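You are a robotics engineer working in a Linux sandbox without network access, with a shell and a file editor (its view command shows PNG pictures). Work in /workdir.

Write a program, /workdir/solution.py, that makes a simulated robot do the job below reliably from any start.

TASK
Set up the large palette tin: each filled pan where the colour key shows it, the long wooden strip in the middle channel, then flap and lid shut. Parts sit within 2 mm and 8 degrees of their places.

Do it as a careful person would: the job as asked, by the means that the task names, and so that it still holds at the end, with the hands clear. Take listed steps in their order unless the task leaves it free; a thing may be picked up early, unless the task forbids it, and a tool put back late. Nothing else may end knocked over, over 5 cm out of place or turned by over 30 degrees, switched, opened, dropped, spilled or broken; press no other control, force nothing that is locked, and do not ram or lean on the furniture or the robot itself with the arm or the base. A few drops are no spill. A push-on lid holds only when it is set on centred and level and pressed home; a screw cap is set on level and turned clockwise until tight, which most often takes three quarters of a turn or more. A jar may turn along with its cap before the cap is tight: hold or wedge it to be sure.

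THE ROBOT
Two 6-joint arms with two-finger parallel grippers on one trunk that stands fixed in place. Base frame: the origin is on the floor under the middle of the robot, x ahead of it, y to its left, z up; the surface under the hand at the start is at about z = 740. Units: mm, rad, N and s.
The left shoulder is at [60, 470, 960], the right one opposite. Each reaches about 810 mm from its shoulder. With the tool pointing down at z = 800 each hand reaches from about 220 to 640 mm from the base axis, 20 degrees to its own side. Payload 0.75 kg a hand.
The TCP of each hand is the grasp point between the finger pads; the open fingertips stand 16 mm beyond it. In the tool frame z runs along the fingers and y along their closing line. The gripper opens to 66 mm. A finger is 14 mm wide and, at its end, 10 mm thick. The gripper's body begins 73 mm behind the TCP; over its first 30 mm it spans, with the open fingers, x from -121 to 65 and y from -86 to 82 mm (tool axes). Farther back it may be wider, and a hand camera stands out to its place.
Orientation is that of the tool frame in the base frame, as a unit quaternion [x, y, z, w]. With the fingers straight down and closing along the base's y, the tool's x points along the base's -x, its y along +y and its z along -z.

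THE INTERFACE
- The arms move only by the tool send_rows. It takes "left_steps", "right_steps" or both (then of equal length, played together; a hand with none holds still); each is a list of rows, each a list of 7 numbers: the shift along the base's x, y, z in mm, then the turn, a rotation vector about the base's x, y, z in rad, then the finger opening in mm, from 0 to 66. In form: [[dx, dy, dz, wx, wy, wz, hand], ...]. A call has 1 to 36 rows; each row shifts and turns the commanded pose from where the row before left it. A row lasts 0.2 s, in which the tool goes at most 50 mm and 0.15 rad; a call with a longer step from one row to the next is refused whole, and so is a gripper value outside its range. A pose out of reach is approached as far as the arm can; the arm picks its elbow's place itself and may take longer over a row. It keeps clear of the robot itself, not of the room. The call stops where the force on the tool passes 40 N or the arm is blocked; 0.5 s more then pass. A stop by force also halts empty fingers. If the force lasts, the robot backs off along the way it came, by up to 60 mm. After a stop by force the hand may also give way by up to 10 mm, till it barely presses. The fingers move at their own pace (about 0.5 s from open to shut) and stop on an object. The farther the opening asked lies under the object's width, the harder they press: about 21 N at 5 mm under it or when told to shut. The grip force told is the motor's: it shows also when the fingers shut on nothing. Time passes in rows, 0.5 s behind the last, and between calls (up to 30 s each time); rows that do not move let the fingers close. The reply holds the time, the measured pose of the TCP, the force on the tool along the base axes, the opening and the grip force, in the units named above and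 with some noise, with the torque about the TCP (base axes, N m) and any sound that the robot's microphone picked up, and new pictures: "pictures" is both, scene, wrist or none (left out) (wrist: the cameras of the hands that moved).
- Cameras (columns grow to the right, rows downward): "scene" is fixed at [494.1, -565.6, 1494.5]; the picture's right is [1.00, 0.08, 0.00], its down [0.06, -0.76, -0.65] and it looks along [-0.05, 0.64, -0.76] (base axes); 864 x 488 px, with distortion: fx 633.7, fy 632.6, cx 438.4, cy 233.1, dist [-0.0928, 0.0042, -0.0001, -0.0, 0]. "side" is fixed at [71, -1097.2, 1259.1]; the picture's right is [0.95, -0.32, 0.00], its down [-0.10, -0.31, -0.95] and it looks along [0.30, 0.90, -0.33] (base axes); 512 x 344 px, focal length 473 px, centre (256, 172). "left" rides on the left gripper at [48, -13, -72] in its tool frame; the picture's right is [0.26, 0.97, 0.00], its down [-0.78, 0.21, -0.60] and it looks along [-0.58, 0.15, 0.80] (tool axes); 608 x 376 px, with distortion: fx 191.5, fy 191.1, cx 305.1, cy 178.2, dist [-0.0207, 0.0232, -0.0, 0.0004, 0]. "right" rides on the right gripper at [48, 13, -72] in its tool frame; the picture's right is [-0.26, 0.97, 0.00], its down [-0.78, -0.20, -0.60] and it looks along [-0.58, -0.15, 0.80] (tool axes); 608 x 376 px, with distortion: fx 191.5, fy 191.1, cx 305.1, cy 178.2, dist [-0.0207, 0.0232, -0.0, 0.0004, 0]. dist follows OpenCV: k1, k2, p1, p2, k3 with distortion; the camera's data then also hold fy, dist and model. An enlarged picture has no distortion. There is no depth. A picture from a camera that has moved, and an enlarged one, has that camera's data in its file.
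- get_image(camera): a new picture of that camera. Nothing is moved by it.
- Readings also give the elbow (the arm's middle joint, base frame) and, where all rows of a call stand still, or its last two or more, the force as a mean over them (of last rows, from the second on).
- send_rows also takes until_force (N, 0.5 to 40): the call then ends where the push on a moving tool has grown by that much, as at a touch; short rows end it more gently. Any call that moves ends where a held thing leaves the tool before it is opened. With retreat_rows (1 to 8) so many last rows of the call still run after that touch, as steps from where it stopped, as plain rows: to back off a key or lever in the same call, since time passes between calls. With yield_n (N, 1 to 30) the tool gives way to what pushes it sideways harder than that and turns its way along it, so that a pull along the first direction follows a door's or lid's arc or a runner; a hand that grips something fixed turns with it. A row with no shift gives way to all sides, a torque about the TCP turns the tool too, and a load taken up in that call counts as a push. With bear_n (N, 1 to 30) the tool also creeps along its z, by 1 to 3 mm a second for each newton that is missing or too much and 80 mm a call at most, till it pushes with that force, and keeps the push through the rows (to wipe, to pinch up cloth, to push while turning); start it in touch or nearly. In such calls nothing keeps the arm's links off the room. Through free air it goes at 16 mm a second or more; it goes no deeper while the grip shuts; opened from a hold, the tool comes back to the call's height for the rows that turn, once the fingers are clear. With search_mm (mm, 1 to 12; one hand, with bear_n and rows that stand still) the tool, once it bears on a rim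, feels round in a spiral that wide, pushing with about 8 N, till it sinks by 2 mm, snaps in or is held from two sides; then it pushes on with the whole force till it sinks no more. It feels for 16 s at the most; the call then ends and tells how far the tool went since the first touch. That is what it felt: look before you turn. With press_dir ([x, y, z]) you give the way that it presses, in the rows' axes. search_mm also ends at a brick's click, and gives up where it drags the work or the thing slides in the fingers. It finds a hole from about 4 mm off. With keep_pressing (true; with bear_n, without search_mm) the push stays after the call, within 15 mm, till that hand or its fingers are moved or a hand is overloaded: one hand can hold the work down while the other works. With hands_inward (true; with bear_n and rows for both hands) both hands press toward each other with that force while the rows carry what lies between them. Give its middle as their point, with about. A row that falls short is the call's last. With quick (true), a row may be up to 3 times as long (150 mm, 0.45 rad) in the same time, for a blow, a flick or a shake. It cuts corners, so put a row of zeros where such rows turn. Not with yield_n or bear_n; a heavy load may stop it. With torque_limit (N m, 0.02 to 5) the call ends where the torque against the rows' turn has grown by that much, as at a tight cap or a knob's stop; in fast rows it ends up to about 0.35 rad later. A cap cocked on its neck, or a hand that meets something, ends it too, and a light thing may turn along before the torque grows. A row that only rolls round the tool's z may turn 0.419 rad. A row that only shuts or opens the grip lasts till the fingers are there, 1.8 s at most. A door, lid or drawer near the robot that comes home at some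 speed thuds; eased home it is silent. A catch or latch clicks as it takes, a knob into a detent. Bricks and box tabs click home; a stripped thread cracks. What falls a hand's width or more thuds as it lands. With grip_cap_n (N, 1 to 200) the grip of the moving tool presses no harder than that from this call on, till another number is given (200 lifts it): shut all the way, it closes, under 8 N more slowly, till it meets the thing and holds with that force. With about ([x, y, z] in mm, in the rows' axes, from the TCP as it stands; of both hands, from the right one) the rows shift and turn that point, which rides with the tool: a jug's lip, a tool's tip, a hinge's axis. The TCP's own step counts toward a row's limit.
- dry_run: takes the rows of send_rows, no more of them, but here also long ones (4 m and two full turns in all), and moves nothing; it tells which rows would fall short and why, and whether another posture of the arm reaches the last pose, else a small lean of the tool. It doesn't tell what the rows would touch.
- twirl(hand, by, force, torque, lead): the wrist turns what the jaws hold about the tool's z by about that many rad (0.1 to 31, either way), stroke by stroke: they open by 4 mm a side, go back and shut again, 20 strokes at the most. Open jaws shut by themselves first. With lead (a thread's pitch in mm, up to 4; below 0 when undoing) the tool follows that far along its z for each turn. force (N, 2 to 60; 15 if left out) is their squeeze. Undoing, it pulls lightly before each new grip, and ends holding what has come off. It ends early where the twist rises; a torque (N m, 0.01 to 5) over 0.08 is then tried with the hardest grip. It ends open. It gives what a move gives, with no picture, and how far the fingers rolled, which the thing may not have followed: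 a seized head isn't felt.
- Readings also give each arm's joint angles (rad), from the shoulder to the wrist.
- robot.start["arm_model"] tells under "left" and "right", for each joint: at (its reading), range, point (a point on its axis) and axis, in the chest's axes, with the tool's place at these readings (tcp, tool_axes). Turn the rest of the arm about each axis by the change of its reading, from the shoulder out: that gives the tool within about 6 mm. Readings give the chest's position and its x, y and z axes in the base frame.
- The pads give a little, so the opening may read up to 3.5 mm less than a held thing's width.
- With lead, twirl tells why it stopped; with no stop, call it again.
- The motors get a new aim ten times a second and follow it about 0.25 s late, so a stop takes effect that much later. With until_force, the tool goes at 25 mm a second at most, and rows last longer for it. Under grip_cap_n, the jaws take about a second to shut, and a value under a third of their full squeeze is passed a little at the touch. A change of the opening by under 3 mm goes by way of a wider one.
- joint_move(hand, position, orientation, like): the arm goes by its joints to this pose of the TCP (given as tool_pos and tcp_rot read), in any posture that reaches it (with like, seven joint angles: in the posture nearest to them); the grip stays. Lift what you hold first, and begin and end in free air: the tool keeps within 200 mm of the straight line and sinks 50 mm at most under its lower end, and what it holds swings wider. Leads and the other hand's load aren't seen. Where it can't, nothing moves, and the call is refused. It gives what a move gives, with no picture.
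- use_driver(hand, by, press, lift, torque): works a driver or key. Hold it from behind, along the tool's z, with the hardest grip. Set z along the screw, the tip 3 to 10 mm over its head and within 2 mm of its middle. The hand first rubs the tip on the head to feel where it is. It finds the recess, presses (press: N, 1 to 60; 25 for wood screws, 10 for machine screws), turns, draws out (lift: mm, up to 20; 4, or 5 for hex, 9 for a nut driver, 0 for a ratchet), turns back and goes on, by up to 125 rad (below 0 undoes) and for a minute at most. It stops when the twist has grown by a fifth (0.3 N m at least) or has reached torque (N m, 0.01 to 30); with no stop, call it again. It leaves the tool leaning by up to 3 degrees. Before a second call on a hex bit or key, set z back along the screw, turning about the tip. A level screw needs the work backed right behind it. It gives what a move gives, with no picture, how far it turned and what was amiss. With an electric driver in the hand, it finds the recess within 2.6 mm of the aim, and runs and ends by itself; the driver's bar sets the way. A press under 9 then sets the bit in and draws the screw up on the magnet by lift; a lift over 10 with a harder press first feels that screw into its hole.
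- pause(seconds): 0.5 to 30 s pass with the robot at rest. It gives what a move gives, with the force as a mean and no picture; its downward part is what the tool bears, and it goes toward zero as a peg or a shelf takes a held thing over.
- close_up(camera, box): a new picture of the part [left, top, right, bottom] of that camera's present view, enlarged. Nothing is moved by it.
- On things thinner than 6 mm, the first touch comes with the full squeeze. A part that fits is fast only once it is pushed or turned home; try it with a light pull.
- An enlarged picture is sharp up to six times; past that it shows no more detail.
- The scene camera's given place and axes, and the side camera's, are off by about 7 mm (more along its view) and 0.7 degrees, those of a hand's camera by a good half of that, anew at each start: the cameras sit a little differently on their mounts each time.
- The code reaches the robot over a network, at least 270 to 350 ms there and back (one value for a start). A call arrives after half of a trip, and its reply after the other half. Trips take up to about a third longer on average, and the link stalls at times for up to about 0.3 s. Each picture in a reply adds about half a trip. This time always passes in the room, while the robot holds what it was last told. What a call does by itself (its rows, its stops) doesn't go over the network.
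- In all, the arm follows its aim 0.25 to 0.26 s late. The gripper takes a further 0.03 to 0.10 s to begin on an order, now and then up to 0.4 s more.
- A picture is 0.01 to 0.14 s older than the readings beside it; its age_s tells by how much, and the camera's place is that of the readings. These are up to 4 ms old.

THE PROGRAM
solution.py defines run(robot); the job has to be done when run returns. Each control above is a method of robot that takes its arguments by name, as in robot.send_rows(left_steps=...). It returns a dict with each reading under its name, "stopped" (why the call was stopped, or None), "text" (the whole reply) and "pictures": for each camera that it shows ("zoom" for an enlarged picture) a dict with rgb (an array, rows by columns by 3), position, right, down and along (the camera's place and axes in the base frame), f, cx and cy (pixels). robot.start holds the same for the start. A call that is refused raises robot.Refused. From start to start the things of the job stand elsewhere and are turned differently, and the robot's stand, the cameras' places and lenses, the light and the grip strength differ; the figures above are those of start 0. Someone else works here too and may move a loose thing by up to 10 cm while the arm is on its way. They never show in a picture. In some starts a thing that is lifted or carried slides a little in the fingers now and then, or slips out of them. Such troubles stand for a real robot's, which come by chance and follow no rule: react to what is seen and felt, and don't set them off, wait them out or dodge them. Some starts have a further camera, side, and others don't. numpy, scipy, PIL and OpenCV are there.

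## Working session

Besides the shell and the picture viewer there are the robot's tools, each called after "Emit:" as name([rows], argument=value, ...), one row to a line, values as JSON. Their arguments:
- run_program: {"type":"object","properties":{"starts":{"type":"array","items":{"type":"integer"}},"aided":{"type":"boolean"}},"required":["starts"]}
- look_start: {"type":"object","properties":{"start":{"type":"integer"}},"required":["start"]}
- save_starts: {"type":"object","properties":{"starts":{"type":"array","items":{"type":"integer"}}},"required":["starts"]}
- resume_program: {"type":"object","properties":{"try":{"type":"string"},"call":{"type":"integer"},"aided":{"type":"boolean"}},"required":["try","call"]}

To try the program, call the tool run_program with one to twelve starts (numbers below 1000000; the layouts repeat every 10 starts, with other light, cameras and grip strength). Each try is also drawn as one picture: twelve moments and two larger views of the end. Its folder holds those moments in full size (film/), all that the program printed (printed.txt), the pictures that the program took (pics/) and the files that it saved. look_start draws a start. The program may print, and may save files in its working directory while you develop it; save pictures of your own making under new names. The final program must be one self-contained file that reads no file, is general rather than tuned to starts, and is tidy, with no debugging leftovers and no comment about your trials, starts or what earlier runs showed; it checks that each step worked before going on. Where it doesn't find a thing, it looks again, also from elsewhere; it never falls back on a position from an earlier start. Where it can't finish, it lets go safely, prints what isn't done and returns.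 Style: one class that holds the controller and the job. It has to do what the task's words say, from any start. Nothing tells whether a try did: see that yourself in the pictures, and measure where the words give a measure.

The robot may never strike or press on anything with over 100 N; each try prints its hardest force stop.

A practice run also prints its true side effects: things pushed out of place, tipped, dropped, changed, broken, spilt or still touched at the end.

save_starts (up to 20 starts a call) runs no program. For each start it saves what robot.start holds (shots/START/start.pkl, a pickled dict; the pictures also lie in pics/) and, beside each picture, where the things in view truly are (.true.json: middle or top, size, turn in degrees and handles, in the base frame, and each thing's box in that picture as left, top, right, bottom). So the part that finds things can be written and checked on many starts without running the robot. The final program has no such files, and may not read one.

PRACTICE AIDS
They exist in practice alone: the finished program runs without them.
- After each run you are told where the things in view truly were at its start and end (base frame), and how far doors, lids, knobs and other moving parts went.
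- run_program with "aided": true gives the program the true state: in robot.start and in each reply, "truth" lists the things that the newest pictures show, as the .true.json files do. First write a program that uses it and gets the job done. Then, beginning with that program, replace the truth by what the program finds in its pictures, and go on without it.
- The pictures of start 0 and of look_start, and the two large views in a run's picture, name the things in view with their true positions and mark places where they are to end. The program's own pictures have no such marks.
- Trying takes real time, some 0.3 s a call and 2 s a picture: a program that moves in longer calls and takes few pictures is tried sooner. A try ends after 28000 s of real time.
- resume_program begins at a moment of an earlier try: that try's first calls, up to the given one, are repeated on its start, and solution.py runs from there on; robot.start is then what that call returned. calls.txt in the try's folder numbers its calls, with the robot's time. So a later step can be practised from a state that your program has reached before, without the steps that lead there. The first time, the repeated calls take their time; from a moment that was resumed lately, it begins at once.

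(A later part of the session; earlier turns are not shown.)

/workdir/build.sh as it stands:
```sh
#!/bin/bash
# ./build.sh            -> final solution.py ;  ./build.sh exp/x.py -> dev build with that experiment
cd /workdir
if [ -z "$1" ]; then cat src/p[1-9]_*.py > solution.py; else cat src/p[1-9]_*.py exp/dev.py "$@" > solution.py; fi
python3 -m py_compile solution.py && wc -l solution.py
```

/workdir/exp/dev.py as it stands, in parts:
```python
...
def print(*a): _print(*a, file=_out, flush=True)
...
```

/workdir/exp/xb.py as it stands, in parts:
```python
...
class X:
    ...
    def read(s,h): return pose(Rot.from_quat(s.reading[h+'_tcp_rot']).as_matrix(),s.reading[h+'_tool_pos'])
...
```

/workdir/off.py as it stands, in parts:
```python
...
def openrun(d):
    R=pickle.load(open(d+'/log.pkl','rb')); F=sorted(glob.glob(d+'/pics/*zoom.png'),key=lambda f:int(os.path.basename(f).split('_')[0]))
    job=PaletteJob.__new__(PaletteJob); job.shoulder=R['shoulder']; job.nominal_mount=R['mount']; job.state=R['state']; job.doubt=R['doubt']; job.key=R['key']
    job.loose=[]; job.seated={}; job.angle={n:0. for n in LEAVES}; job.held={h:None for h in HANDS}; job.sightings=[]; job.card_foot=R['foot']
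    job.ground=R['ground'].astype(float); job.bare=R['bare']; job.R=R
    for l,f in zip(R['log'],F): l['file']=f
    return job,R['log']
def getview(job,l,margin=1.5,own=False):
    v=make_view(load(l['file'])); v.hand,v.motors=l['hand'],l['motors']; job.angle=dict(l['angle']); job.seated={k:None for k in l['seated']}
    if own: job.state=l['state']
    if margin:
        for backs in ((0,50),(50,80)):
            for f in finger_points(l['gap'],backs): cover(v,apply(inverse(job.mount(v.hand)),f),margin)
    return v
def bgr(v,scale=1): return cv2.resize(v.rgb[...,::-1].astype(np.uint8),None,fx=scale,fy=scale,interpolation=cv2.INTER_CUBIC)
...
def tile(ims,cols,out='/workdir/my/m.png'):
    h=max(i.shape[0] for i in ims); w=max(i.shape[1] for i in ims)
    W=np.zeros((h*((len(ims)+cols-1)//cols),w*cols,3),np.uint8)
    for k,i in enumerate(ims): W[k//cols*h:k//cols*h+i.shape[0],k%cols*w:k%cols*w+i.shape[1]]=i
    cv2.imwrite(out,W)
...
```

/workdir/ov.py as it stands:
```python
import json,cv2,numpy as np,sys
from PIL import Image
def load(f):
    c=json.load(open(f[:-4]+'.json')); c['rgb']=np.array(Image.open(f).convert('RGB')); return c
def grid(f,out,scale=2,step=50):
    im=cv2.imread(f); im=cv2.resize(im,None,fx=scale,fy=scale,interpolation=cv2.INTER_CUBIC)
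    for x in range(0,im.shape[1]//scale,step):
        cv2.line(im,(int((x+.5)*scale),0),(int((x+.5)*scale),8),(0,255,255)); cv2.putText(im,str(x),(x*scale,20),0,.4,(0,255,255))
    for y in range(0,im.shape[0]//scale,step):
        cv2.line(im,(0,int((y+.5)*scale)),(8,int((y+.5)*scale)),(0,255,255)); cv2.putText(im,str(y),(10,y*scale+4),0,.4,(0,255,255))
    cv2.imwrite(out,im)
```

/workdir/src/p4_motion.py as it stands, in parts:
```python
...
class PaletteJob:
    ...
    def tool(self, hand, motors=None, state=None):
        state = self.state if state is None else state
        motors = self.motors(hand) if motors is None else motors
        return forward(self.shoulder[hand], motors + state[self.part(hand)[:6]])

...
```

```bash
cd /workdir && ./build.sh exp/y6.py
```

```text
1756 solution.py
```

Emit:
run_program(starts=[0], aided=true)

```text
start 0: the program ran to its end; ended at 1463 s after 621 calls; force stops 0; side effects: none; picture: runs/021_start0/film.png
truly, at the start (base frame, mm): large palette tin middle [434.0, -51.0, 748.0], turned -89.0 degrees; filled pan middle [250.0, 48.0, 745.0], turned 48.0 degrees; filled pan middle [331.0, -127.0, 745.0], turned 157.0 degrees; filled pan middle [441.0, 114.0, 745.0], turned -149.0 degrees; filled pan middle [284.0, -80.0, 745.0], turned 42.0 degrees; filled pan middle [522.0, -162.0, 745.0], turned -85.0 degrees; filled pan middle [285.0, -204.0, 745.0], turned 85.0 degrees; filled pan middle [269.0, 125.0, 745.0], turned -70.0 degrees; filled pan middle [323.0, 79.0, 745.0], turned -160.0 degrees; filled pan middle [460.0, -169.0, 745.0], turned -65.0 degrees; filled pan middle [433.0, -227.0, 745.0], turned 94.0 degrees; filled pan middle [580.0, -189.0, 745.0], turned 66.0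 degrees; filled pan middle [380.0, -179.0, 745.0], turned -61.0 degrees; filled pan middle [563.0, 106.0, 745.0], turned 106.0 degrees; long wooden strip middle [444.0, 67.0, 745.0], turned 3.0 degrees; large tin flap middle [337.0, -54.0, 757.0], turned to 180.0 degrees (shut 0.0, open 180.0)
truly, at the end (base frame, mm): large palette tin middle [509.0, -129.0, 748.0], turned -36.0 degrees; filled pan middle [471.0, -71.0, 748.0], turned -36.0 degrees; filled pan middle [331.0, -127.0, 745.0], turned 157.0 degrees; filled pan middle [506.0, -96.0, 748.0], turned -36.0 degrees; filled pan middle [284.0, -80.0, 745.0], turned 42.0 degrees; filled pan middle [541.0, -121.0, 748.0], turned 144.0 degrees; filled pan middle [558.0, -134.0, 748.0], turned 144.0 degrees; filled pan middle [305.0, -4.0, 745.0], turned -85.0 degrees; filled pan middle [441.0, -112.0, 748.0], turned 144.0 degrees; filled pan middle [459.0, -124.0, 748.0], turned 144.0 degrees; filled pan middle [476.0, -137.0, 748.0], turned 144.0 degrees; filled pan middle [494.0, -149.0, 748.0], turned 144.0 degrees; filled pan middle [511.0, -162.0, 748.0], turned 144.0 degrees; filled pan middle [529.0, -175.0, 748.0], turned -36.0 degrees; filled pan middle [246.0, 6.0, 745.0], turned 90.0 degrees; long wooden strip middle [444.0, 70.0, 745.0], turned 6.0 degrees
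truly, parts that move: large tin flap turns from 0 (shut) to 180 (open) degrees: 180 at the start, 180 to 180 on the way, 180 at the end; large tin lid turns from 0 (shut) to 180 (open) degrees: 180 at the start, 180 to 180 on the way, 180 at the end
EXC
```

```bash
cd /workdir; cat runs/021_start0/dev.txt | cut -c1-190 | head -150
```

```text
[108s #48] SURVEY 11 [12, 3, 5, 2, 11, 4, 7, 1, 0, 9, 6]
[108s #48] PICK 12 [ 280.3 -203.1] right w 19.0 lean 0 gap 31.0 c 0.3 seat
  !! call 58 send_rows stopped in row 11 (right hand): the held thing left the tool; the commanded pose is now the measured one time: 134.1 | left_tool_pos: [318.5, 349.0, 997.3] | left_tcp_
[174s #77] SURVEY 11 [10, 3, 5, 2, 4, 11, 7, 1, 0, 9, 6]
[174s #77] PICK 3 [ 429.  -224.7] right w 19.0 lean 0 gap 31.0 c 0.2 seat
[183s #80]   refit [-3.2  0.2 -0.1]
[195s #86]   hold True [ 1.8  0.2 -2.5] [-0.  -0.2 -0.4] 18.0
[213s #94]   release [-0.2  0.3  1.7] [0.3 0.  0.4]
[217s #97]   sits (array([-0.4, -0.4,  0.7]), array([-0.8,  0.2,  0.4]))
[217s #97] PICK 5 [ 374.8 -178. ] right w 19.0 lean 0 gap 31.0 c 0.2 seat
[233s #105]   hold True [3.1 0.3 0.6] [ 1.2 -1.1  0.2] 18.0
[246s #111]   release [-0.4 -0.3  0.4] [-0.1 -0.1 -0.1]
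[250s #114]   sits (array([-1.5, -0.8,  1.5]), array([-3.5,  2.1, -0.7]))
[250s #114] PICK 2 [ 455.6 -167.4] right w 19.0 lean 0 gap 31.0 c 0.9 seat
[269s #122]   hold True [ 2.9  0.1 -0.4] [ 0.1 -1.7 -0. ] 17.9
[292s #132]   release [-0.8  0.1  5.1] [-0.  -0.1  0.4]
[296s #135]   sits (array([-0.5, -0.2,  0.7]), array([ 0.2, -0. , -0. ]))
[296s #135] PICK 4 [ 574.1 -187. ] right w 19.0 lean 14 gap 31.0 c 1.2 seat
[316s #144]   hold True [-0.1  0.6 -1.9] [ 1.3 -2.9  0.3] 17.7
[329s #150]   release [-0.3 -0.1  4.4] [-0.1 -0.2  0. ]
[333s #153]   sits (array([-0.6, -0.5,  0.7]), array([-0.9,  0.4,  0.3]))
[333s #153] PICK 11 [ 517. -160.] right w 19.0 lean 0 gap 31.0 c 0.4 seat
[361s #163]   hold True [ 0.7  0.4 -3.6] [ 0.8  0.1 -0.3] 18.1
[369s #167]   release [-0.6 -0.2  1.2] [-0.1 -0.2  0. ]
[374s #170]   sits (array([-0.2,  0. , -0. ]), array([-0.1, -0.2,  0.2]))
[374s #170] PICK 7 [244.5  48. ] left w 30.0 lean 20 gap 42.0 c 2.1 seat
[386s #173]   pick failed 42.0
[423s #190] SURVEY 6 [7, 1, 0, 9, 6, 10]
[423s #190] PICK 7 [244.2  49.4] left w 19.0 lean 20 gap 31.0 c 2.1 seat
[453s #201]   hold True [ 2.1 -0.2 -1. ] [-1.4 -3.4 -0. ] 18.0
[464s #206]   release [ 0.3 -0.1 10. ] [-0.4 -0.2  0.1]
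[468s #209]   sits (array([0.3, 1.4, 1.8]), array([ 9.5, -3.8, -0.3]))
[468s #209]   DRAG [-1.3 -4.7  0. ]
[491s #218]   sits (array([-0.2,  1.8,  2.8]), array([ 6.3, -4. ,  1.7]))
[491s #218]   DRAG [-0.4 -4.7  0. ]
[503s #224]   sits (array([0.1, 1.6, 2.4]), array([ 6. , -5.6,  2.3]))
[503s #224]   DRAG [-1.4 -4.4  0. ]
[514s #230]   sits (array([-0.1,  1.7,  2.5]), array([ 6.3, -4.9,  2.1]))
[514s #230]   DRAG [-0.8 -4.6  0. ]
[526s #236]   sits (array([-0.2,  1.9,  3. ]), array([ 6.8, -5. ,  2.1]))
[526s #236]   DRAG [-0.6 -4.9  0. ]
[578s #259] SURVEY 5 [1, 0, 9, 6, 10]
[578s #259] PICK 1 [317.3  79.8] left w 19.0 lean 14 gap 31.0 c 1.3 seat
[604s #269]   hold True [-0.   0.2 -2.1] [ 0.6 -0.3  0.2] 18.1
[627s #279]   release [-0.   0.3  3.1] [0.  0.1 0.1]
[631s #282]   sits (array([0.1, 0.6, 0.2]), array([3.7, 0.7, 0.7]))
[631s #282] PICK 0 [262.7 124.6] left w 19.0 lean 7 gap 31.0 c 1.5 seat
[660s #292]   hold True [ 0.7 -0.  -1.8] [ 0.1 -1.3  0.3] 17.8
[681s #301]   release [-0.2 -0.4  8.2] [-0.  -0.1  0.1]
[685s #304]   sits (array([-1.1,  0.6, -1.1]), array([ 2.6,  4.5, -0.3]))
[685s #304]   DRAG [ 3.6 -1.9  0. ]
[705s #312]   sits (array([-0. ,  0.4,  0.4]), array([ 1.1, -1.6,  1.2]))
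[705s #312] PICK 9 [435.7 116.1] left w 30.0 lean 26 gap 42.0 c 2.9 seat
[728s #322]   hold True [ 0.3  2.3 -1.1] [ 0.5 -0.2  0.1] 29.0
[751s #332]   release [-0.2  0.7  7.7] [0.2 0.1 0. ]
[755s #335]   sits (array([-0.3,  0.9,  0.3]), array([-0.5, -0. ,  1.2]))
[755s #335] PICK 6 [555.7 109.3] left w 30.0 lean 20 gap 42.0 c 2.4 [246.   8.]
[784s #345]   hold True [ 0.   0.4 -2.7] [0.4 2.3 0.1] 29.0
[793s #349] PICK 6 [248.4   7.4] right w 30.0 lean 7 gap 42.0 c 1.7 seat
[819s #359]   hold True [-0.2 -2.2  2.1] [-7.9 -1.4 -1.6] 29.1
[819s #360]   tin not seen
[824s #362]   hold True [-0.8 -1.7  2.6] [-3.5 -3.  -0.8] 29.1
[874s #384] SURVEY 3 [10, 6, 7]
[874s #384] PICK 6 [260.4  52.7] right w 30.0 lean 0 gap 42.0 c 1.7 seat
[884s #387]   refit None
[884s #387]   pick failed 41.8
[923s #404] SURVEY 3 [10, 6, 7]
[923s #404] PICK 6 [260.6  52.8] right w 30.0 lean 0 gap 42.0 c 1.7 seat
[951s #414]   hold True [-0.2 -1.5  1. ] [-6.3 -1.3 -2.2] 29.1
[951s #415]   tin not seen
[956s #417]   hold True [-0.2  0.8  0.2] [ 1.3 -0.5 -1.5] 29.1
[1005s #439] SURVEY 3 [10, 6, 7]
[1005s #439] PICK 6 [293.6  69.9] right w 19.0 lean 14 gap 31.0 c 1.8 seat
[1032s #449]   hold False [ 0.5  0.  -0.1] [-0.1 -0.1 -0.1] 18.2
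[1032s #450]   tin not seen
[1037s #452]   hold False [ 0.5  0.  -0.1] [-0.1 -0.1 -0.1] 18.2
[1087s #474] SURVEY 5 [10, 8, 12, 6, 13]
[1087s #474] PICK 12 [ 524.6 -174.1] right w 19.0 lean 0 gap 31.0 c 0.9 seat
[1108s #481]   pick failed 30.9
[1148s #498] SURVEY 5 [10, 8, 12, 6, 13]
[1148s #498] PICK 12 [ 524.6 -173.8] right w 19.0 lean 0 gap 31.0 c 0.9 seat
[1174s #507]   pick failed 31.0
[1213s #524] SURVEY 5 [10, 8, 12, 6, 13]
[1213s #524] PICK 12 [ 524.2 -173.6] right w 19.0 lean 0 gap 31.0 c 0.9 seat
[1234s #531]   pick failed 31.2
[1277s #548] SURVEY 5 [10, 8, 12, 6, 13]
[1277s #548] PICK 12 [ 524.3 -173.5] right w 19.0 lean 0 gap 31.0 c 0.9 seat
[1301s #556]   pick failed 31.2
[1340s #573] SURVEY 5 [10, 8, 12, 6, 13]
[1340s #573] PICK 12 [ 523.7 -174. ] right w 19.0 lean 0 gap 31.0 c 0.9 seat
[1361s #580]   pick failed 30.9
[1403s #597] SURVEY 5 [10, 8, 12, 6, 13]
[1403s #597] PICK 12 [ 524.5 -173.3] right w 19.0 lean 0 gap 31.0 c 0.9 seat
[1424s #604]   pick failed 30.9
[1462s #621] SURVEY 5 [10, 8, 12, 6, 13]
Traceback (most recent call last):
  File "solution.py", line 1710, in run
    try: job.experiment()
         ~~~~~~~~~~~~~~^^
  File "solution.py", line 1756, in experiment
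    s.work(); s.shot()
    ~~~~~~^^
  File "solution.py", line 1664, in work
    self.fill()
    ~~~~~~~~~^^
  File "solution.py", line 1640, in fill
    raise RuntimeError("some parts could not be found or seated")
RuntimeError: some parts could not be found or seated
```

View /workdir/runs/021_start0/film.png

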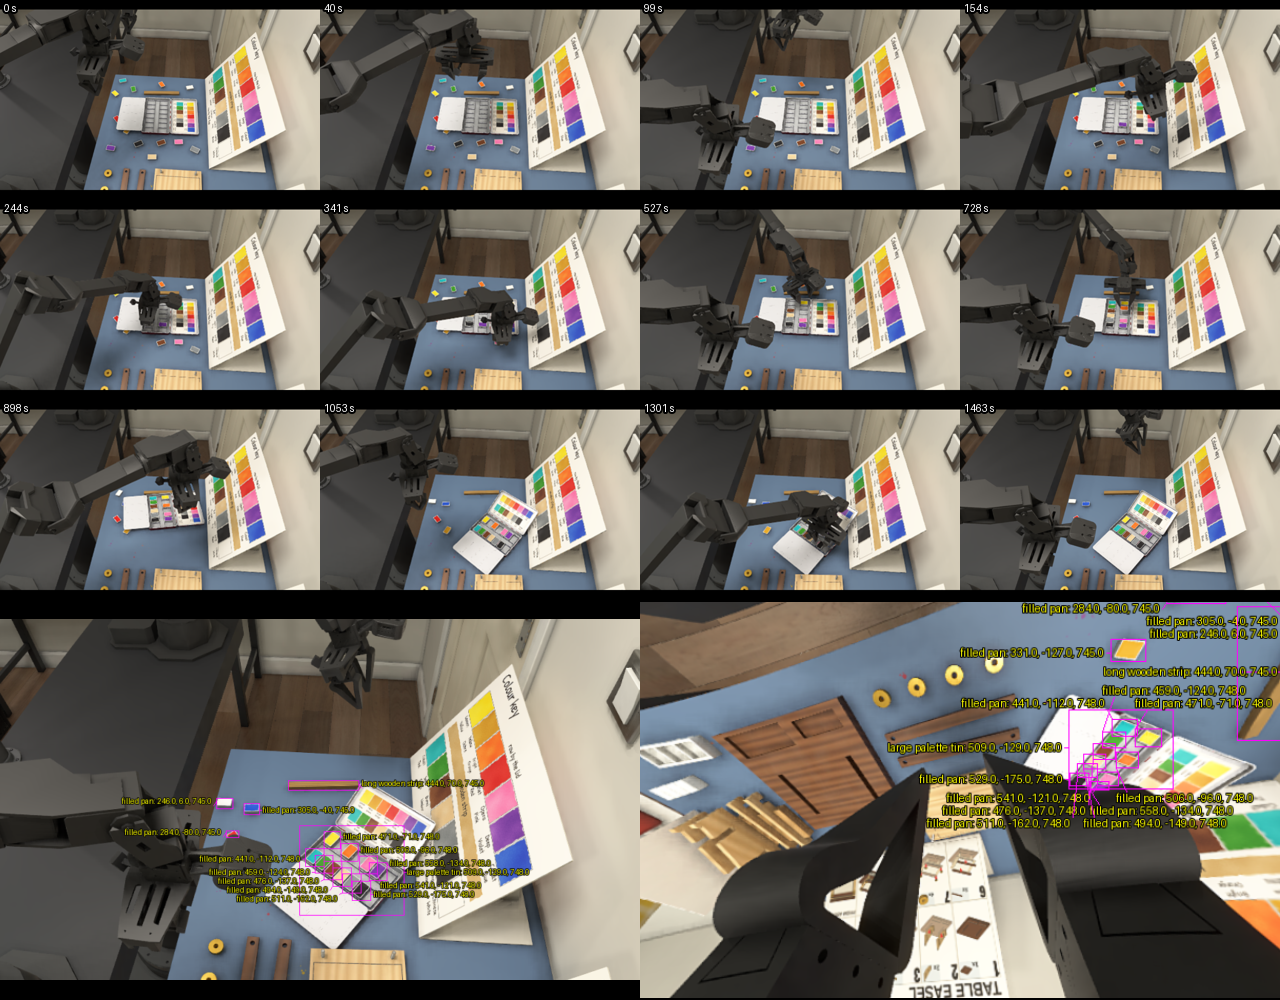

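```bash
cd /workdir && python3 - <<'E'
exec(open('off.py').read())
job,L=openrun('runs/021_start0'); last=None
for l in L:
    T=[t for t in l['truth'] or [] if t['name']=='large palette tin']
    if T and (T[0]['centre'],T[0]['yaw'])!=last: last=(T[0]['centre'],T[0]['yaw']); print(l['n'],last,end='; ')
E
sed -n '56,60p;350,362p' runs/021_start0/calls.txt; cat runs/021_start0/printed.txt | tail -5 | cut -c1-300
```

```text
4 ([434.0, -51.0, 748.0], -89.0); 170 ([434.0, -52.0, 748.0], -89.0); 236 ([434.0, -54.0, 748.0], -89.0); 304 ([435.0, -54.0, 748.0], -89.0); 312 ([436.0, -56.0, 748.0], -90.0); 335 ([436.0, -56.0, 748.0], -89.0); 337 ([448.0, -28.0, 748.0], -80.0); 449 ([509.0, -129.0, 748.0], -36.0); 56 128.2 s send_rows
57 130.8 s send_rows
58 134.1 s send_rows
59 135.6 s send_rows
60 136.7 s joint_move
350 798.4 s send_rows
351 802.8 s send_rows
352 803.2 s close_up
353 805.9 s send_rows
354 808.4 s send_rows
355 810.5 s send_rows
356 812.1 s send_rows
357 814.8 s send_rows
358 818.7 s send_rows
359 819.0 s close_up
360 819.6 s close_up
361 824.4 s send_rows
362 824.7 s close_up
EXC
```

```bash
cd /workdir && sed -n '333,338p;439,451p' runs/021_start0/calls.txt | tr '\n' ';'; python3 - <<'E'
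exec(open('off.py').read())
job,L=openrun('runs/021_start0'); ims=[]
for l in L:
    if l['n'] in (335,337,441,442,449,450,387,359,360):
        im=bgr(getview(job,l,0),.6); cv2.putText(im,str(l['n']),(5,20),0,.7,(0,255,0),2); ims.append(im)
        t=job.tool(l['hand'],l['motors']); print(l['n'],t[:3,3],t[:3,2],t[:3,0],l['gap'])
tile(ims,3)
E
```

```text
333 752.2 s send_rows;334 754.9 s send_rows;335 755.2 s close_up;336 764.5 s send_rows;337 764.9 s close_up;338 767.7 s send_rows;439 1005.8 s close_up;440 1011.8 s send_rows;441 1016.5 s send_rows;442 1016.9 s close_up;443 1019.6 s send_rows;444 1022.1 s send_rows;445 1024.1 s send_rows;446 1026.1 s send_rows;447 1028.8 s send_rows;448 1032.0 s send_rows;449 1032.4 s close_up;450 1033.1 s close_up;451 1036.6 s send_rows;335 [456.56 -22.92 785.46] [ 0.   -0.42 -0.91] [-0.02  0.91 -0.42] 50.0
337 [556.41 112.67 784.12] [ 0.09 -0.33 -0.94] [ 0.26 -0.9   0.34] 41.8
359 [ 409.81 -115.49  786.1 ] [ 0.01 -0.12 -0.99] [ 0.01 -0.99  0.12] 29.1
360 [ 409.81 -115.49  786.1 ] [ 0.01 -0.12 -0.99] [ 0.01 -0.99  0.12] 29.1
387 [261.27  52.85 785.47] [ 0.  0. -1.] [-0.94  0.34 -0.  ] 41.8
442 [293.96  66.95 784.53] [-0.09  0.22 -0.97] [-0.39  0.89  0.24] 30.9
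449 [ 405.21 -117.3   785.  ] [-0.25 -0.01 -0.97] [-0.97 -0.02  0.25] 18.2
450 [ 405.21 -117.3   785.  ] [-0.25 -0.01 -0.97] [-0.97 -0.02  0.25] 18.2
```

View /workdir/my/m.png

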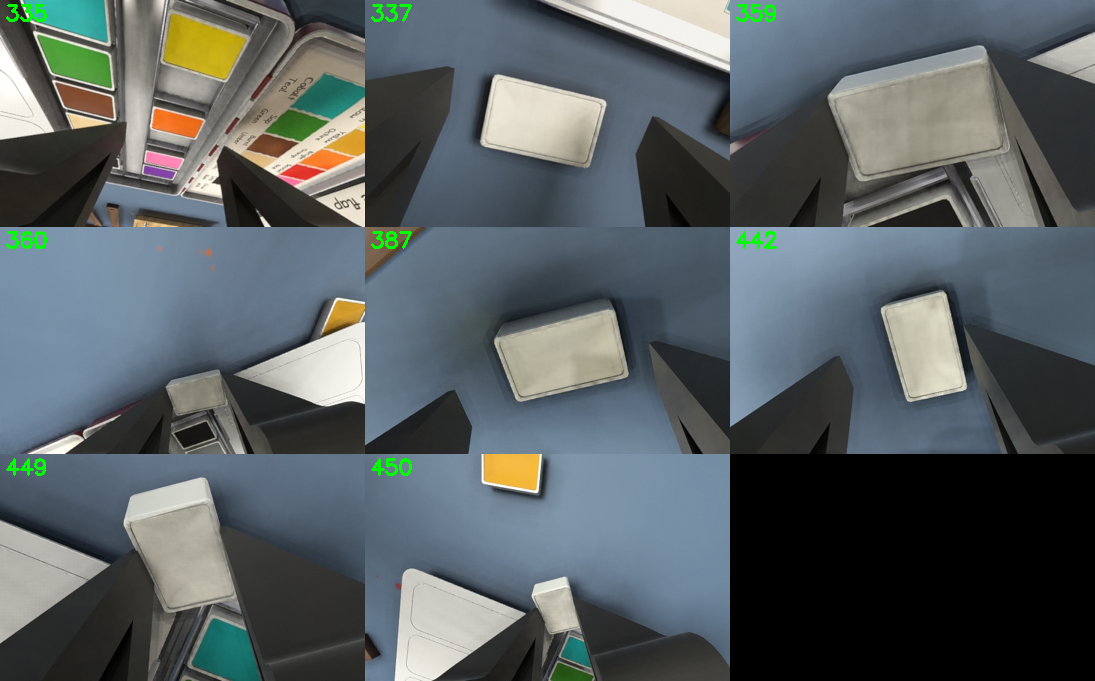

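```bash
cd /workdir && wc -l src/p*.py && cat src/p1_geom.py src/p2_edges.py
```

```text
  151 src/p1_geom.py
  161 src/p2_edges.py
  345 src/p3_models.py
  251 src/p4_motion.py
  275 src/p5_seeing.py
  101 src/p6_plan.py
  200 src/p7_handling.py
  110 src/p8_leaves.py
   73 src/p9_job.py
 1667 total
from functools import cache
from itertools import islice, product
from types import SimpleNamespace

import cv2
import numpy as np
from scipy.optimize import linear_sum_assignment
from scipy.spatial.transform import Rotation

HANDS = ("left", "right")
UP = np.array([0.0, 0.0, 1.0])

# Arm: elbow seen from the shoulder at zero angles, forearm, wrist to TCP (mm).
UPPER_ARM, FOREARM, HAND = (59.55, 300.0), 300.0, 199.8
JOINT_MIN = np.array([-3.0, -1.75, 0.55, -2.9, 0.25, -2.95])
JOINT_MAX = np.array([3.0, 1.15, 2.9, 2.9, 2.1, 2.95])
# The joints' sag under gravity, half their dead bands, and the run-up that frees them from sticking (rad).
JOINT_SAG = np.array([0, -24, -9, 0, -1, 0]) * 1e-3
JOINT_BAND = np.array([5.5, 15.5, 5, 2.5, 2, 4]) * 1e-3
RUN_UP = np.array([12, 22, 18, 20, 24, 20]) * 1e-3
# Doubt in an arm's joint zeros (rad) and in its camera's place (mm) and turn (rad) before calibration.
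ARM_DOUBT = np.array([0.04, 0.008, 0.012, 0.05, 0.05, 0.05, 5, 5, 8, 0.008, 0.008, 0.008])
OPEN = 66.0

# The room: table height, the corner (x, z) of the robot's deck, and the standing colour key, which leans back.
TABLE, DECK = 740.0, (186.0, 850.0)
NEAREST_CARD, CARD_LEAN = 600.0, 0.55
# The TCP's height for crossing the table, and the usual and the least height of the gripper's body over it.
CARRY, BODY_HEIGHT, LOW_BODY = TABLE + 46, 42.0, 20.0
# How far down a part's sides the pads reach when it is to go into the tin, and when it is just moved.
SHALLOW, DEEP = 3.8, 7.0
# How far past a part's top the fingertips are sent, so that the arm's give presses on it with a few newtons.
PRESS = 3.0


def rot(vector):
    """Rotation matrix of a rotation vector."""
    return cv2.Rodrigues(np.asarray(vector, float))[0]


def rotvec(matrix):
    """Rotation vector of a rotation matrix."""
    m = matrix[:3, :3]
    v = 0.5 * np.array([m[2, 1] - m[1, 2], m[0, 2] - m[2, 0], m[1, 0] - m[0, 1]])
    sine, cosine = np.linalg.norm(v), 0.5 * (np.trace(m) - 1)
    if cosine < -0.99:
        return cv2.Rodrigues(np.ascontiguousarray(m))[0].ravel()
    return v if sine < 1e-9 else v * np.arctan2(sine, cosine) / sine


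def ry(a):
    c, s = np.cos(a), np.sin(a)
    return np.array([[c, 0, s], [0, 1, 0], [-s, 0, c]])


def rz(a):
    c, s = np.cos(a), np.sin(a)
    return np.array([[c, -s, 0], [s, c, 0], [0, 0, 1]])


def pose(rotation=np.eye(3), position=(0, 0, 0)):
    t = np.eye(4)
    t[:3, :3], t[:3, 3] = rotation, position
    return t


def flat_pose(x, y, z, yaw):
    return pose(rz(yaw), (x, y, z))


def yaw_of(t):
    return np.arctan2(t[1, 0] - t[0, 1], t[0, 0] + t[1, 1])


def inverse(t):
    return pose(t[:3, :3].T, -t[:3, :3].T @ t[:3, 3])


def apply(t, points):
    return np.asarray(points, float) @ t[:3, :3].T + t[:3, 3]


def shifted(t, shift):
    return pose(t[:3, :3], t[:3, 3] + shift)


def nudged(t, step):
    """The pose shifted by step[:3] and turned about its own origin by step[3:]."""
    return pose(rot(step[3:]) @ t[:3, :3], t[:3, 3] + step[:3])


def difference(a, b):
    """The step that nudges pose b to pose a."""
    return np.r_[a[:3, 3] - b[:3, 3], rotvec(a[:3, :3] @ b[:3, :3].T)]


def unit(v):
    return np.asarray(v, float) / np.linalg.norm(v)


def wrap(angle, period=2 * np.pi):
    return (angle + period / 2) % period - period / 2


def arm_frames(shoulder, q):
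    """The TCP's pose, and a point on each joint's axis and its direction."""
    waist = rz(q[0])
    upper = waist @ ry(q[1])
    elbow = shoulder + upper @ (UPPER_ARM[0], 0, UPPER_ARM[1])
    fore = upper @ ry(q[2])
    wrist = elbow + fore[:, 2] * FOREARM
    rolled = fore @ rz(q[3])
    tool = rolled @ ry(q[4]) @ rz(q[5])
    points = np.array([shoulder, shoulder, elbow, wrist, wrist, wrist])
    axes = np.array([UP, waist[:, 1], waist[:, 1], fore[:, 2], rolled[:, 1], tool[:, 2]])
    return pose(tool, wrist + tool[:, 2] * HAND), points, axes


def forward(shoulder, q):
    return arm_frames(shoulder, q)[0]


def joints_for(shoulder, t):
    """Joint angles (elbow up, wrist unflipped) for a TCP pose; the arm is stretched if it is too far."""
    w = t[:3, 3] - t[:3, 2] * HAND - shoulder
    upper, bend = np.hypot(*UPPER_ARM), np.arctan2(*UPPER_ARM)
    span = np.linalg.norm(w)
    elbow = np.arccos(np.clip((span ** 2 - upper ** 2 - FOREARM ** 2) / (2 * upper * FOREARM), -1, 1))
    q0 = np.arctan2(w[1], w[0])
    q1 = (np.arctan2(np.hypot(w[0], w[1]), w[2]) - bend
          - np.arctan2(FOREARM * np.sin(elbow), upper + FOREARM * np.cos(elbow)))
    m = (rz(q0) @ ry(q1 + elbow + bend)).T @ t[:3, :3]
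    return np.array([q0, q1, elbow + bend, np.arctan2(m[1, 2], m[0, 2]),
                     np.arccos(np.clip(m[2, 2], -1, 1)), np.arctan2(m[2, 1], -m[2, 0])])


def in_range(q):
    return bool(np.all(q >= JOINT_MIN) and np.all(q <= JOINT_MAX))


def awkwardness(q):
    """How near an arm is to being stretched, or its wrist to its limits."""
    return 3 * max(0, 1.0 - q[2]) + max(0, abs(q[5]) - 2.5) + max(0, 0.6 - q[4])


def tool_axes(heading, lean):
    """Tool pointing down with its camera facing the heading, the fingertips leaning that way too."""
    return rz(heading) @ ry(np.pi - lean)


PARKED = {"left": pose(tool_axes(0, 0), (310, 350, 990)), "right": pose(tool_axes(0, 0), (310, -350, 990))}


def make_view(picture):
    """An enlarged (distortion-free) picture, prepared for measuring."""
    rgb = np.asarray(picture["rgb"], np.float32)
    soft = cv2.GaussianBlur(rgb, (0, 0), 0.7)
    return SimpleNamespace(rgb=rgb, pale=soft.min(axis=2), warm=np.maximum(soft[..., 0] - soft[..., 2] + 25, 0),
                           lit=np.minimum(soft.max(axis=2), 120), f=picture["f"],
                           centre=np.array([picture["cx"], picture["cy"]]) - 0.5,
                           size=np.array(rgb.shape[1::-1]), free=np.ones(rgb.shape[:2], np.uint8))


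def project(view, points):
    """Pixels of points given in the camera's frame."""
    return view.f * points[..., :2] / np.maximum(points[..., 2:], 1.0) + view.centre


def sample(image, pixels, nearest=False):
    """Values of an image at pixels (rows x columns x 2); zero outside it."""
    return cv2.remap(image, pixels.astype(np.float32), None, cv2.INTER_NEAREST if nearest else cv2.INTER_LINEAR)


def outline(half_x, half_y, radius, z, step, x=0.0):
    """Edges round a level rounded rectangle that is brighter inside.

    An edge is four vectors: a point, its tangent, the way to the brighter side and the side it shows from.
    """
    rows = []
    for side in range(4):
        a, b = (half_x, half_y) if side % 2 == 0 else (half_y, half_x)
        count = max(1, round(2 * (b - radius) / step))
        part = [(a, s * (b - radius), 0.0) for s in (np.arange(count) * 2 + 1) / count - 1]
        count = round(radius * np.pi / 2 / step)
        part += [(a - radius + radius * np.cos(t), b - radius + radius * np.sin(t), t)
                 for t in (np.arange(count) + 0.5) * np.pi / 2 / max(count, 1)]
        for u, v, t in part:
            outward = rz(side * np.pi / 2 + t)
            rows.append([rz(side * np.pi / 2) @ (u, v, z) + (x, 0, 0), outward[:, 1], -outward[:, 0], UP])
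    return np.array(rows)


def segment(start, end, bright, step, face=UP):
    """Edges along a straight line."""
    start, end = np.asarray(start, float), np.asarray(end, float)
    count = max(1, round(np.linalg.norm(end - start) / step))
    rows = np.empty((count, 4, 3))
    rows[:, 0] = start + np.outer((np.arange(count) + 0.5) / count, end - start)
    rows[:, 1], rows[:, 2], rows[:, 3] = unit(end - start), bright, face
    return rows


def flipped(edges):
    """The same edges, brighter on the other side."""
    return edges * np.array([1, 1, -1, 1])[:, None]


def faced(edges, sign):
    """The same edges, showing only from their brighter (1) or darker (-1) side."""
    return np.concatenate([edges[:, :3], sign * edges[:, 2:3]], axis=1)


def showing(edges, eye, boxes=()):
    """The edges that face the eye and aren't behind a box."""
    edges = edges[np.sum((eye - edges[:, 0]) * edges[:, 3], axis=1) > 0]
    return edges[~hidden(edges[:, 0], eye, boxes)]


def placed(t, edges):
    out = edges @ t[:3, :3].T
    out[:, 0] += t[:3, 3]
    return out


def hidden(points, eye, boxes):
    """Which points lie behind one of the boxes (pose, low corner, high corner), seen from the eye."""
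    out = np.zeros(len(points), bool)
    for t, low, high in boxes:
        back = inverse(t)
        start = apply(back, eye)
        ray = apply(back, points) - start
        ray[np.abs(ray) < 1e-9] = 1e-9
        a, b = (low - start) / ray, (high - start) / ray
        enter, leave = np.minimum(a, b).max(axis=1), np.maximum(a, b).min(axis=1)
        out |= (enter < leave) & (enter < 0.999) & (leave > 0)
    return out


def edge_slopes(view, edges, reach, channel):
    """For edges in the camera's frame: which are in view, their pixels, normals and the slope across each."""
    points = edges[:, 0]
    pixels = project(view, points)
    along = project(view, points + 0.1 * edges[:, 1]) - pixels
    along /= np.linalg.norm(along, axis=1, keepdims=True) + 1e-9
    normal = along[:, ::-1] * (1, -1)
    normal *= np.sign(np.sum(normal * (project(view, points + 0.1 * edges[:, 2]) - pixels), axis=1, keepdims=True))
    offsets = np.arange(-reach - 2, reach + 3)
    line = pixels[:, None] + normal[:, None] * offsets[:, None]
    usable = (points[:, 2] > 20) & sample(view.free, line, nearest=True).all(axis=1)
    values = sum(sample(getattr(view, channel), line + k * along[:, None]) for k in (-2, 0, 2)) / 3
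    slopes = (values[:, 2:] - values[:, :-2]) / (values[:, 2:] + values[:, :-2] + 40)
    return usable, pixels, normal, slopes


def match_edges(view, edges, reach, channel="pale"):
    """The picture's edge nearest to each model edge: pixel, normal and weight (zero where there is none)."""
    usable, pixels, normal, slopes = edge_slopes(view, edges, reach, channel)
    middle = slopes[:, 1:-1]
    offsets = np.arange(-reach, reach + 1)
    peaks = (middle >= slopes[:, :-2]) & (middle > slopes[:, 2:]) & (middle > 0.012)
    merit = np.where(peaks, np.sqrt(np.abs(middle)), 0) * np.exp(-0.5 * (offsets / (0.8 * reach)) ** 2)
    best, row = merit.argmax(axis=1), np.arange(len(edges))
    before, peak, after = slopes[row, best], slopes[row, best + 1], slopes[row, best + 2]
    shift = offsets[best] + 0.5 * (before - after) / np.minimum(before - 2 * peak + after, -1e-6)
    weight = np.where(usable & (merit[row, best] > 0), np.minimum(peak / 0.08, 1.0), 0)
    return usable, pixels + normal * np.where(weight > 0, shift, 0)[:, None], normal, weight


def fit_pose(views, edges_from, guess, spread, reaches, channel="pale"):
    """Refine an object's pose in the camera's frame on its edges.

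    edges_from(eye) gives the edges that show from an eye in the object's frame. spread is the doubt in the
    guess (mm and rad, object's axes); reaches are the search widths of the passes (mm).
    """
    t, prior = guess, np.diag(1 / np.asarray(spread, float) ** 2)
    for reach_mm in reaches:
        edges = edges_from(inverse(t)[:3, 3])
        seen, terms = 0, []
        for view in views:
            moved = placed(t, edges)
            inside = (np.abs(project(view, moved[:, 0]) - view.size / 2) < view.size / 2).all(axis=1)
            if inside.sum() < 3:
                continue
            reach = int(np.clip(round(reach_mm * view.f / np.median(moved[inside, 0, 2])), 2, 40))
            usable, pixels, normal, weight = match_edges(view, moved[inside], reach, channel)
            seen += usable.sum()
            keep = weight > 0
            terms.append((view, edges[inside][keep, 0], pixels[keep], normal[keep], weight[keep], reach))
        information, agreeing = prior, 0
        for _ in range(4):
            offset = np.r_[(t[:3, 3] - guess[:3, 3]) @ guess[:3, :3], rotvec(guess[:3, :3].T @ t[:3, :3])]
            information, pull, agreeing = prior.copy(), -prior @ offset, 0
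            for view, points, pixels, normal, weight, reach in terms:
                p = apply(t, points)
                miss = np.sum((pixels - project(view, p)) * normal, axis=1)
                across = np.c_[normal, -np.sum(normal * p[:, :2], axis=1) / p[:, 2]] * view.f / p[:, 2:] @ t[:3, :3]
                jacobian = np.c_[across, np.cross(points, across)]
                w = weight / (1 + (miss / (0.3 * reach)) ** 2) ** 2 / max(0.3 * reach, 1.0) ** 2
                information += jacobian.T @ (jacobian * w[:, None])
                pull += jacobian.T @ (w * miss)
                agreeing += np.sum(np.abs(miss) < max(1.2, 0.25 * reach))
            step = np.linalg.solve(information, pull)
            t = t @ pose(rot(step[3:]), step[:3])
    return SimpleNamespace(pose=t, share=agreeing / max(seen, 1), count=agreeing,
                           doubt=np.sqrt(np.diag(np.linalg.inv(information))), information=information - prior)


def fit_noise(fit, wobble):
    """The covariance of a fitted pose in its own axes, with the camera's pose wobbling by so much."""
    turn, place = fit.pose[:3, :3].T, fit.pose[:3, 3]
    lever = np.block([[turn, turn @ np.cross(np.eye(3), place).T], [np.zeros((3, 3)), turn]]) * wobble
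    return np.linalg.inv(fit.information / 4 + np.diag([1e-3] * 3 + [10] * 3)) + lever @ lever.T
```

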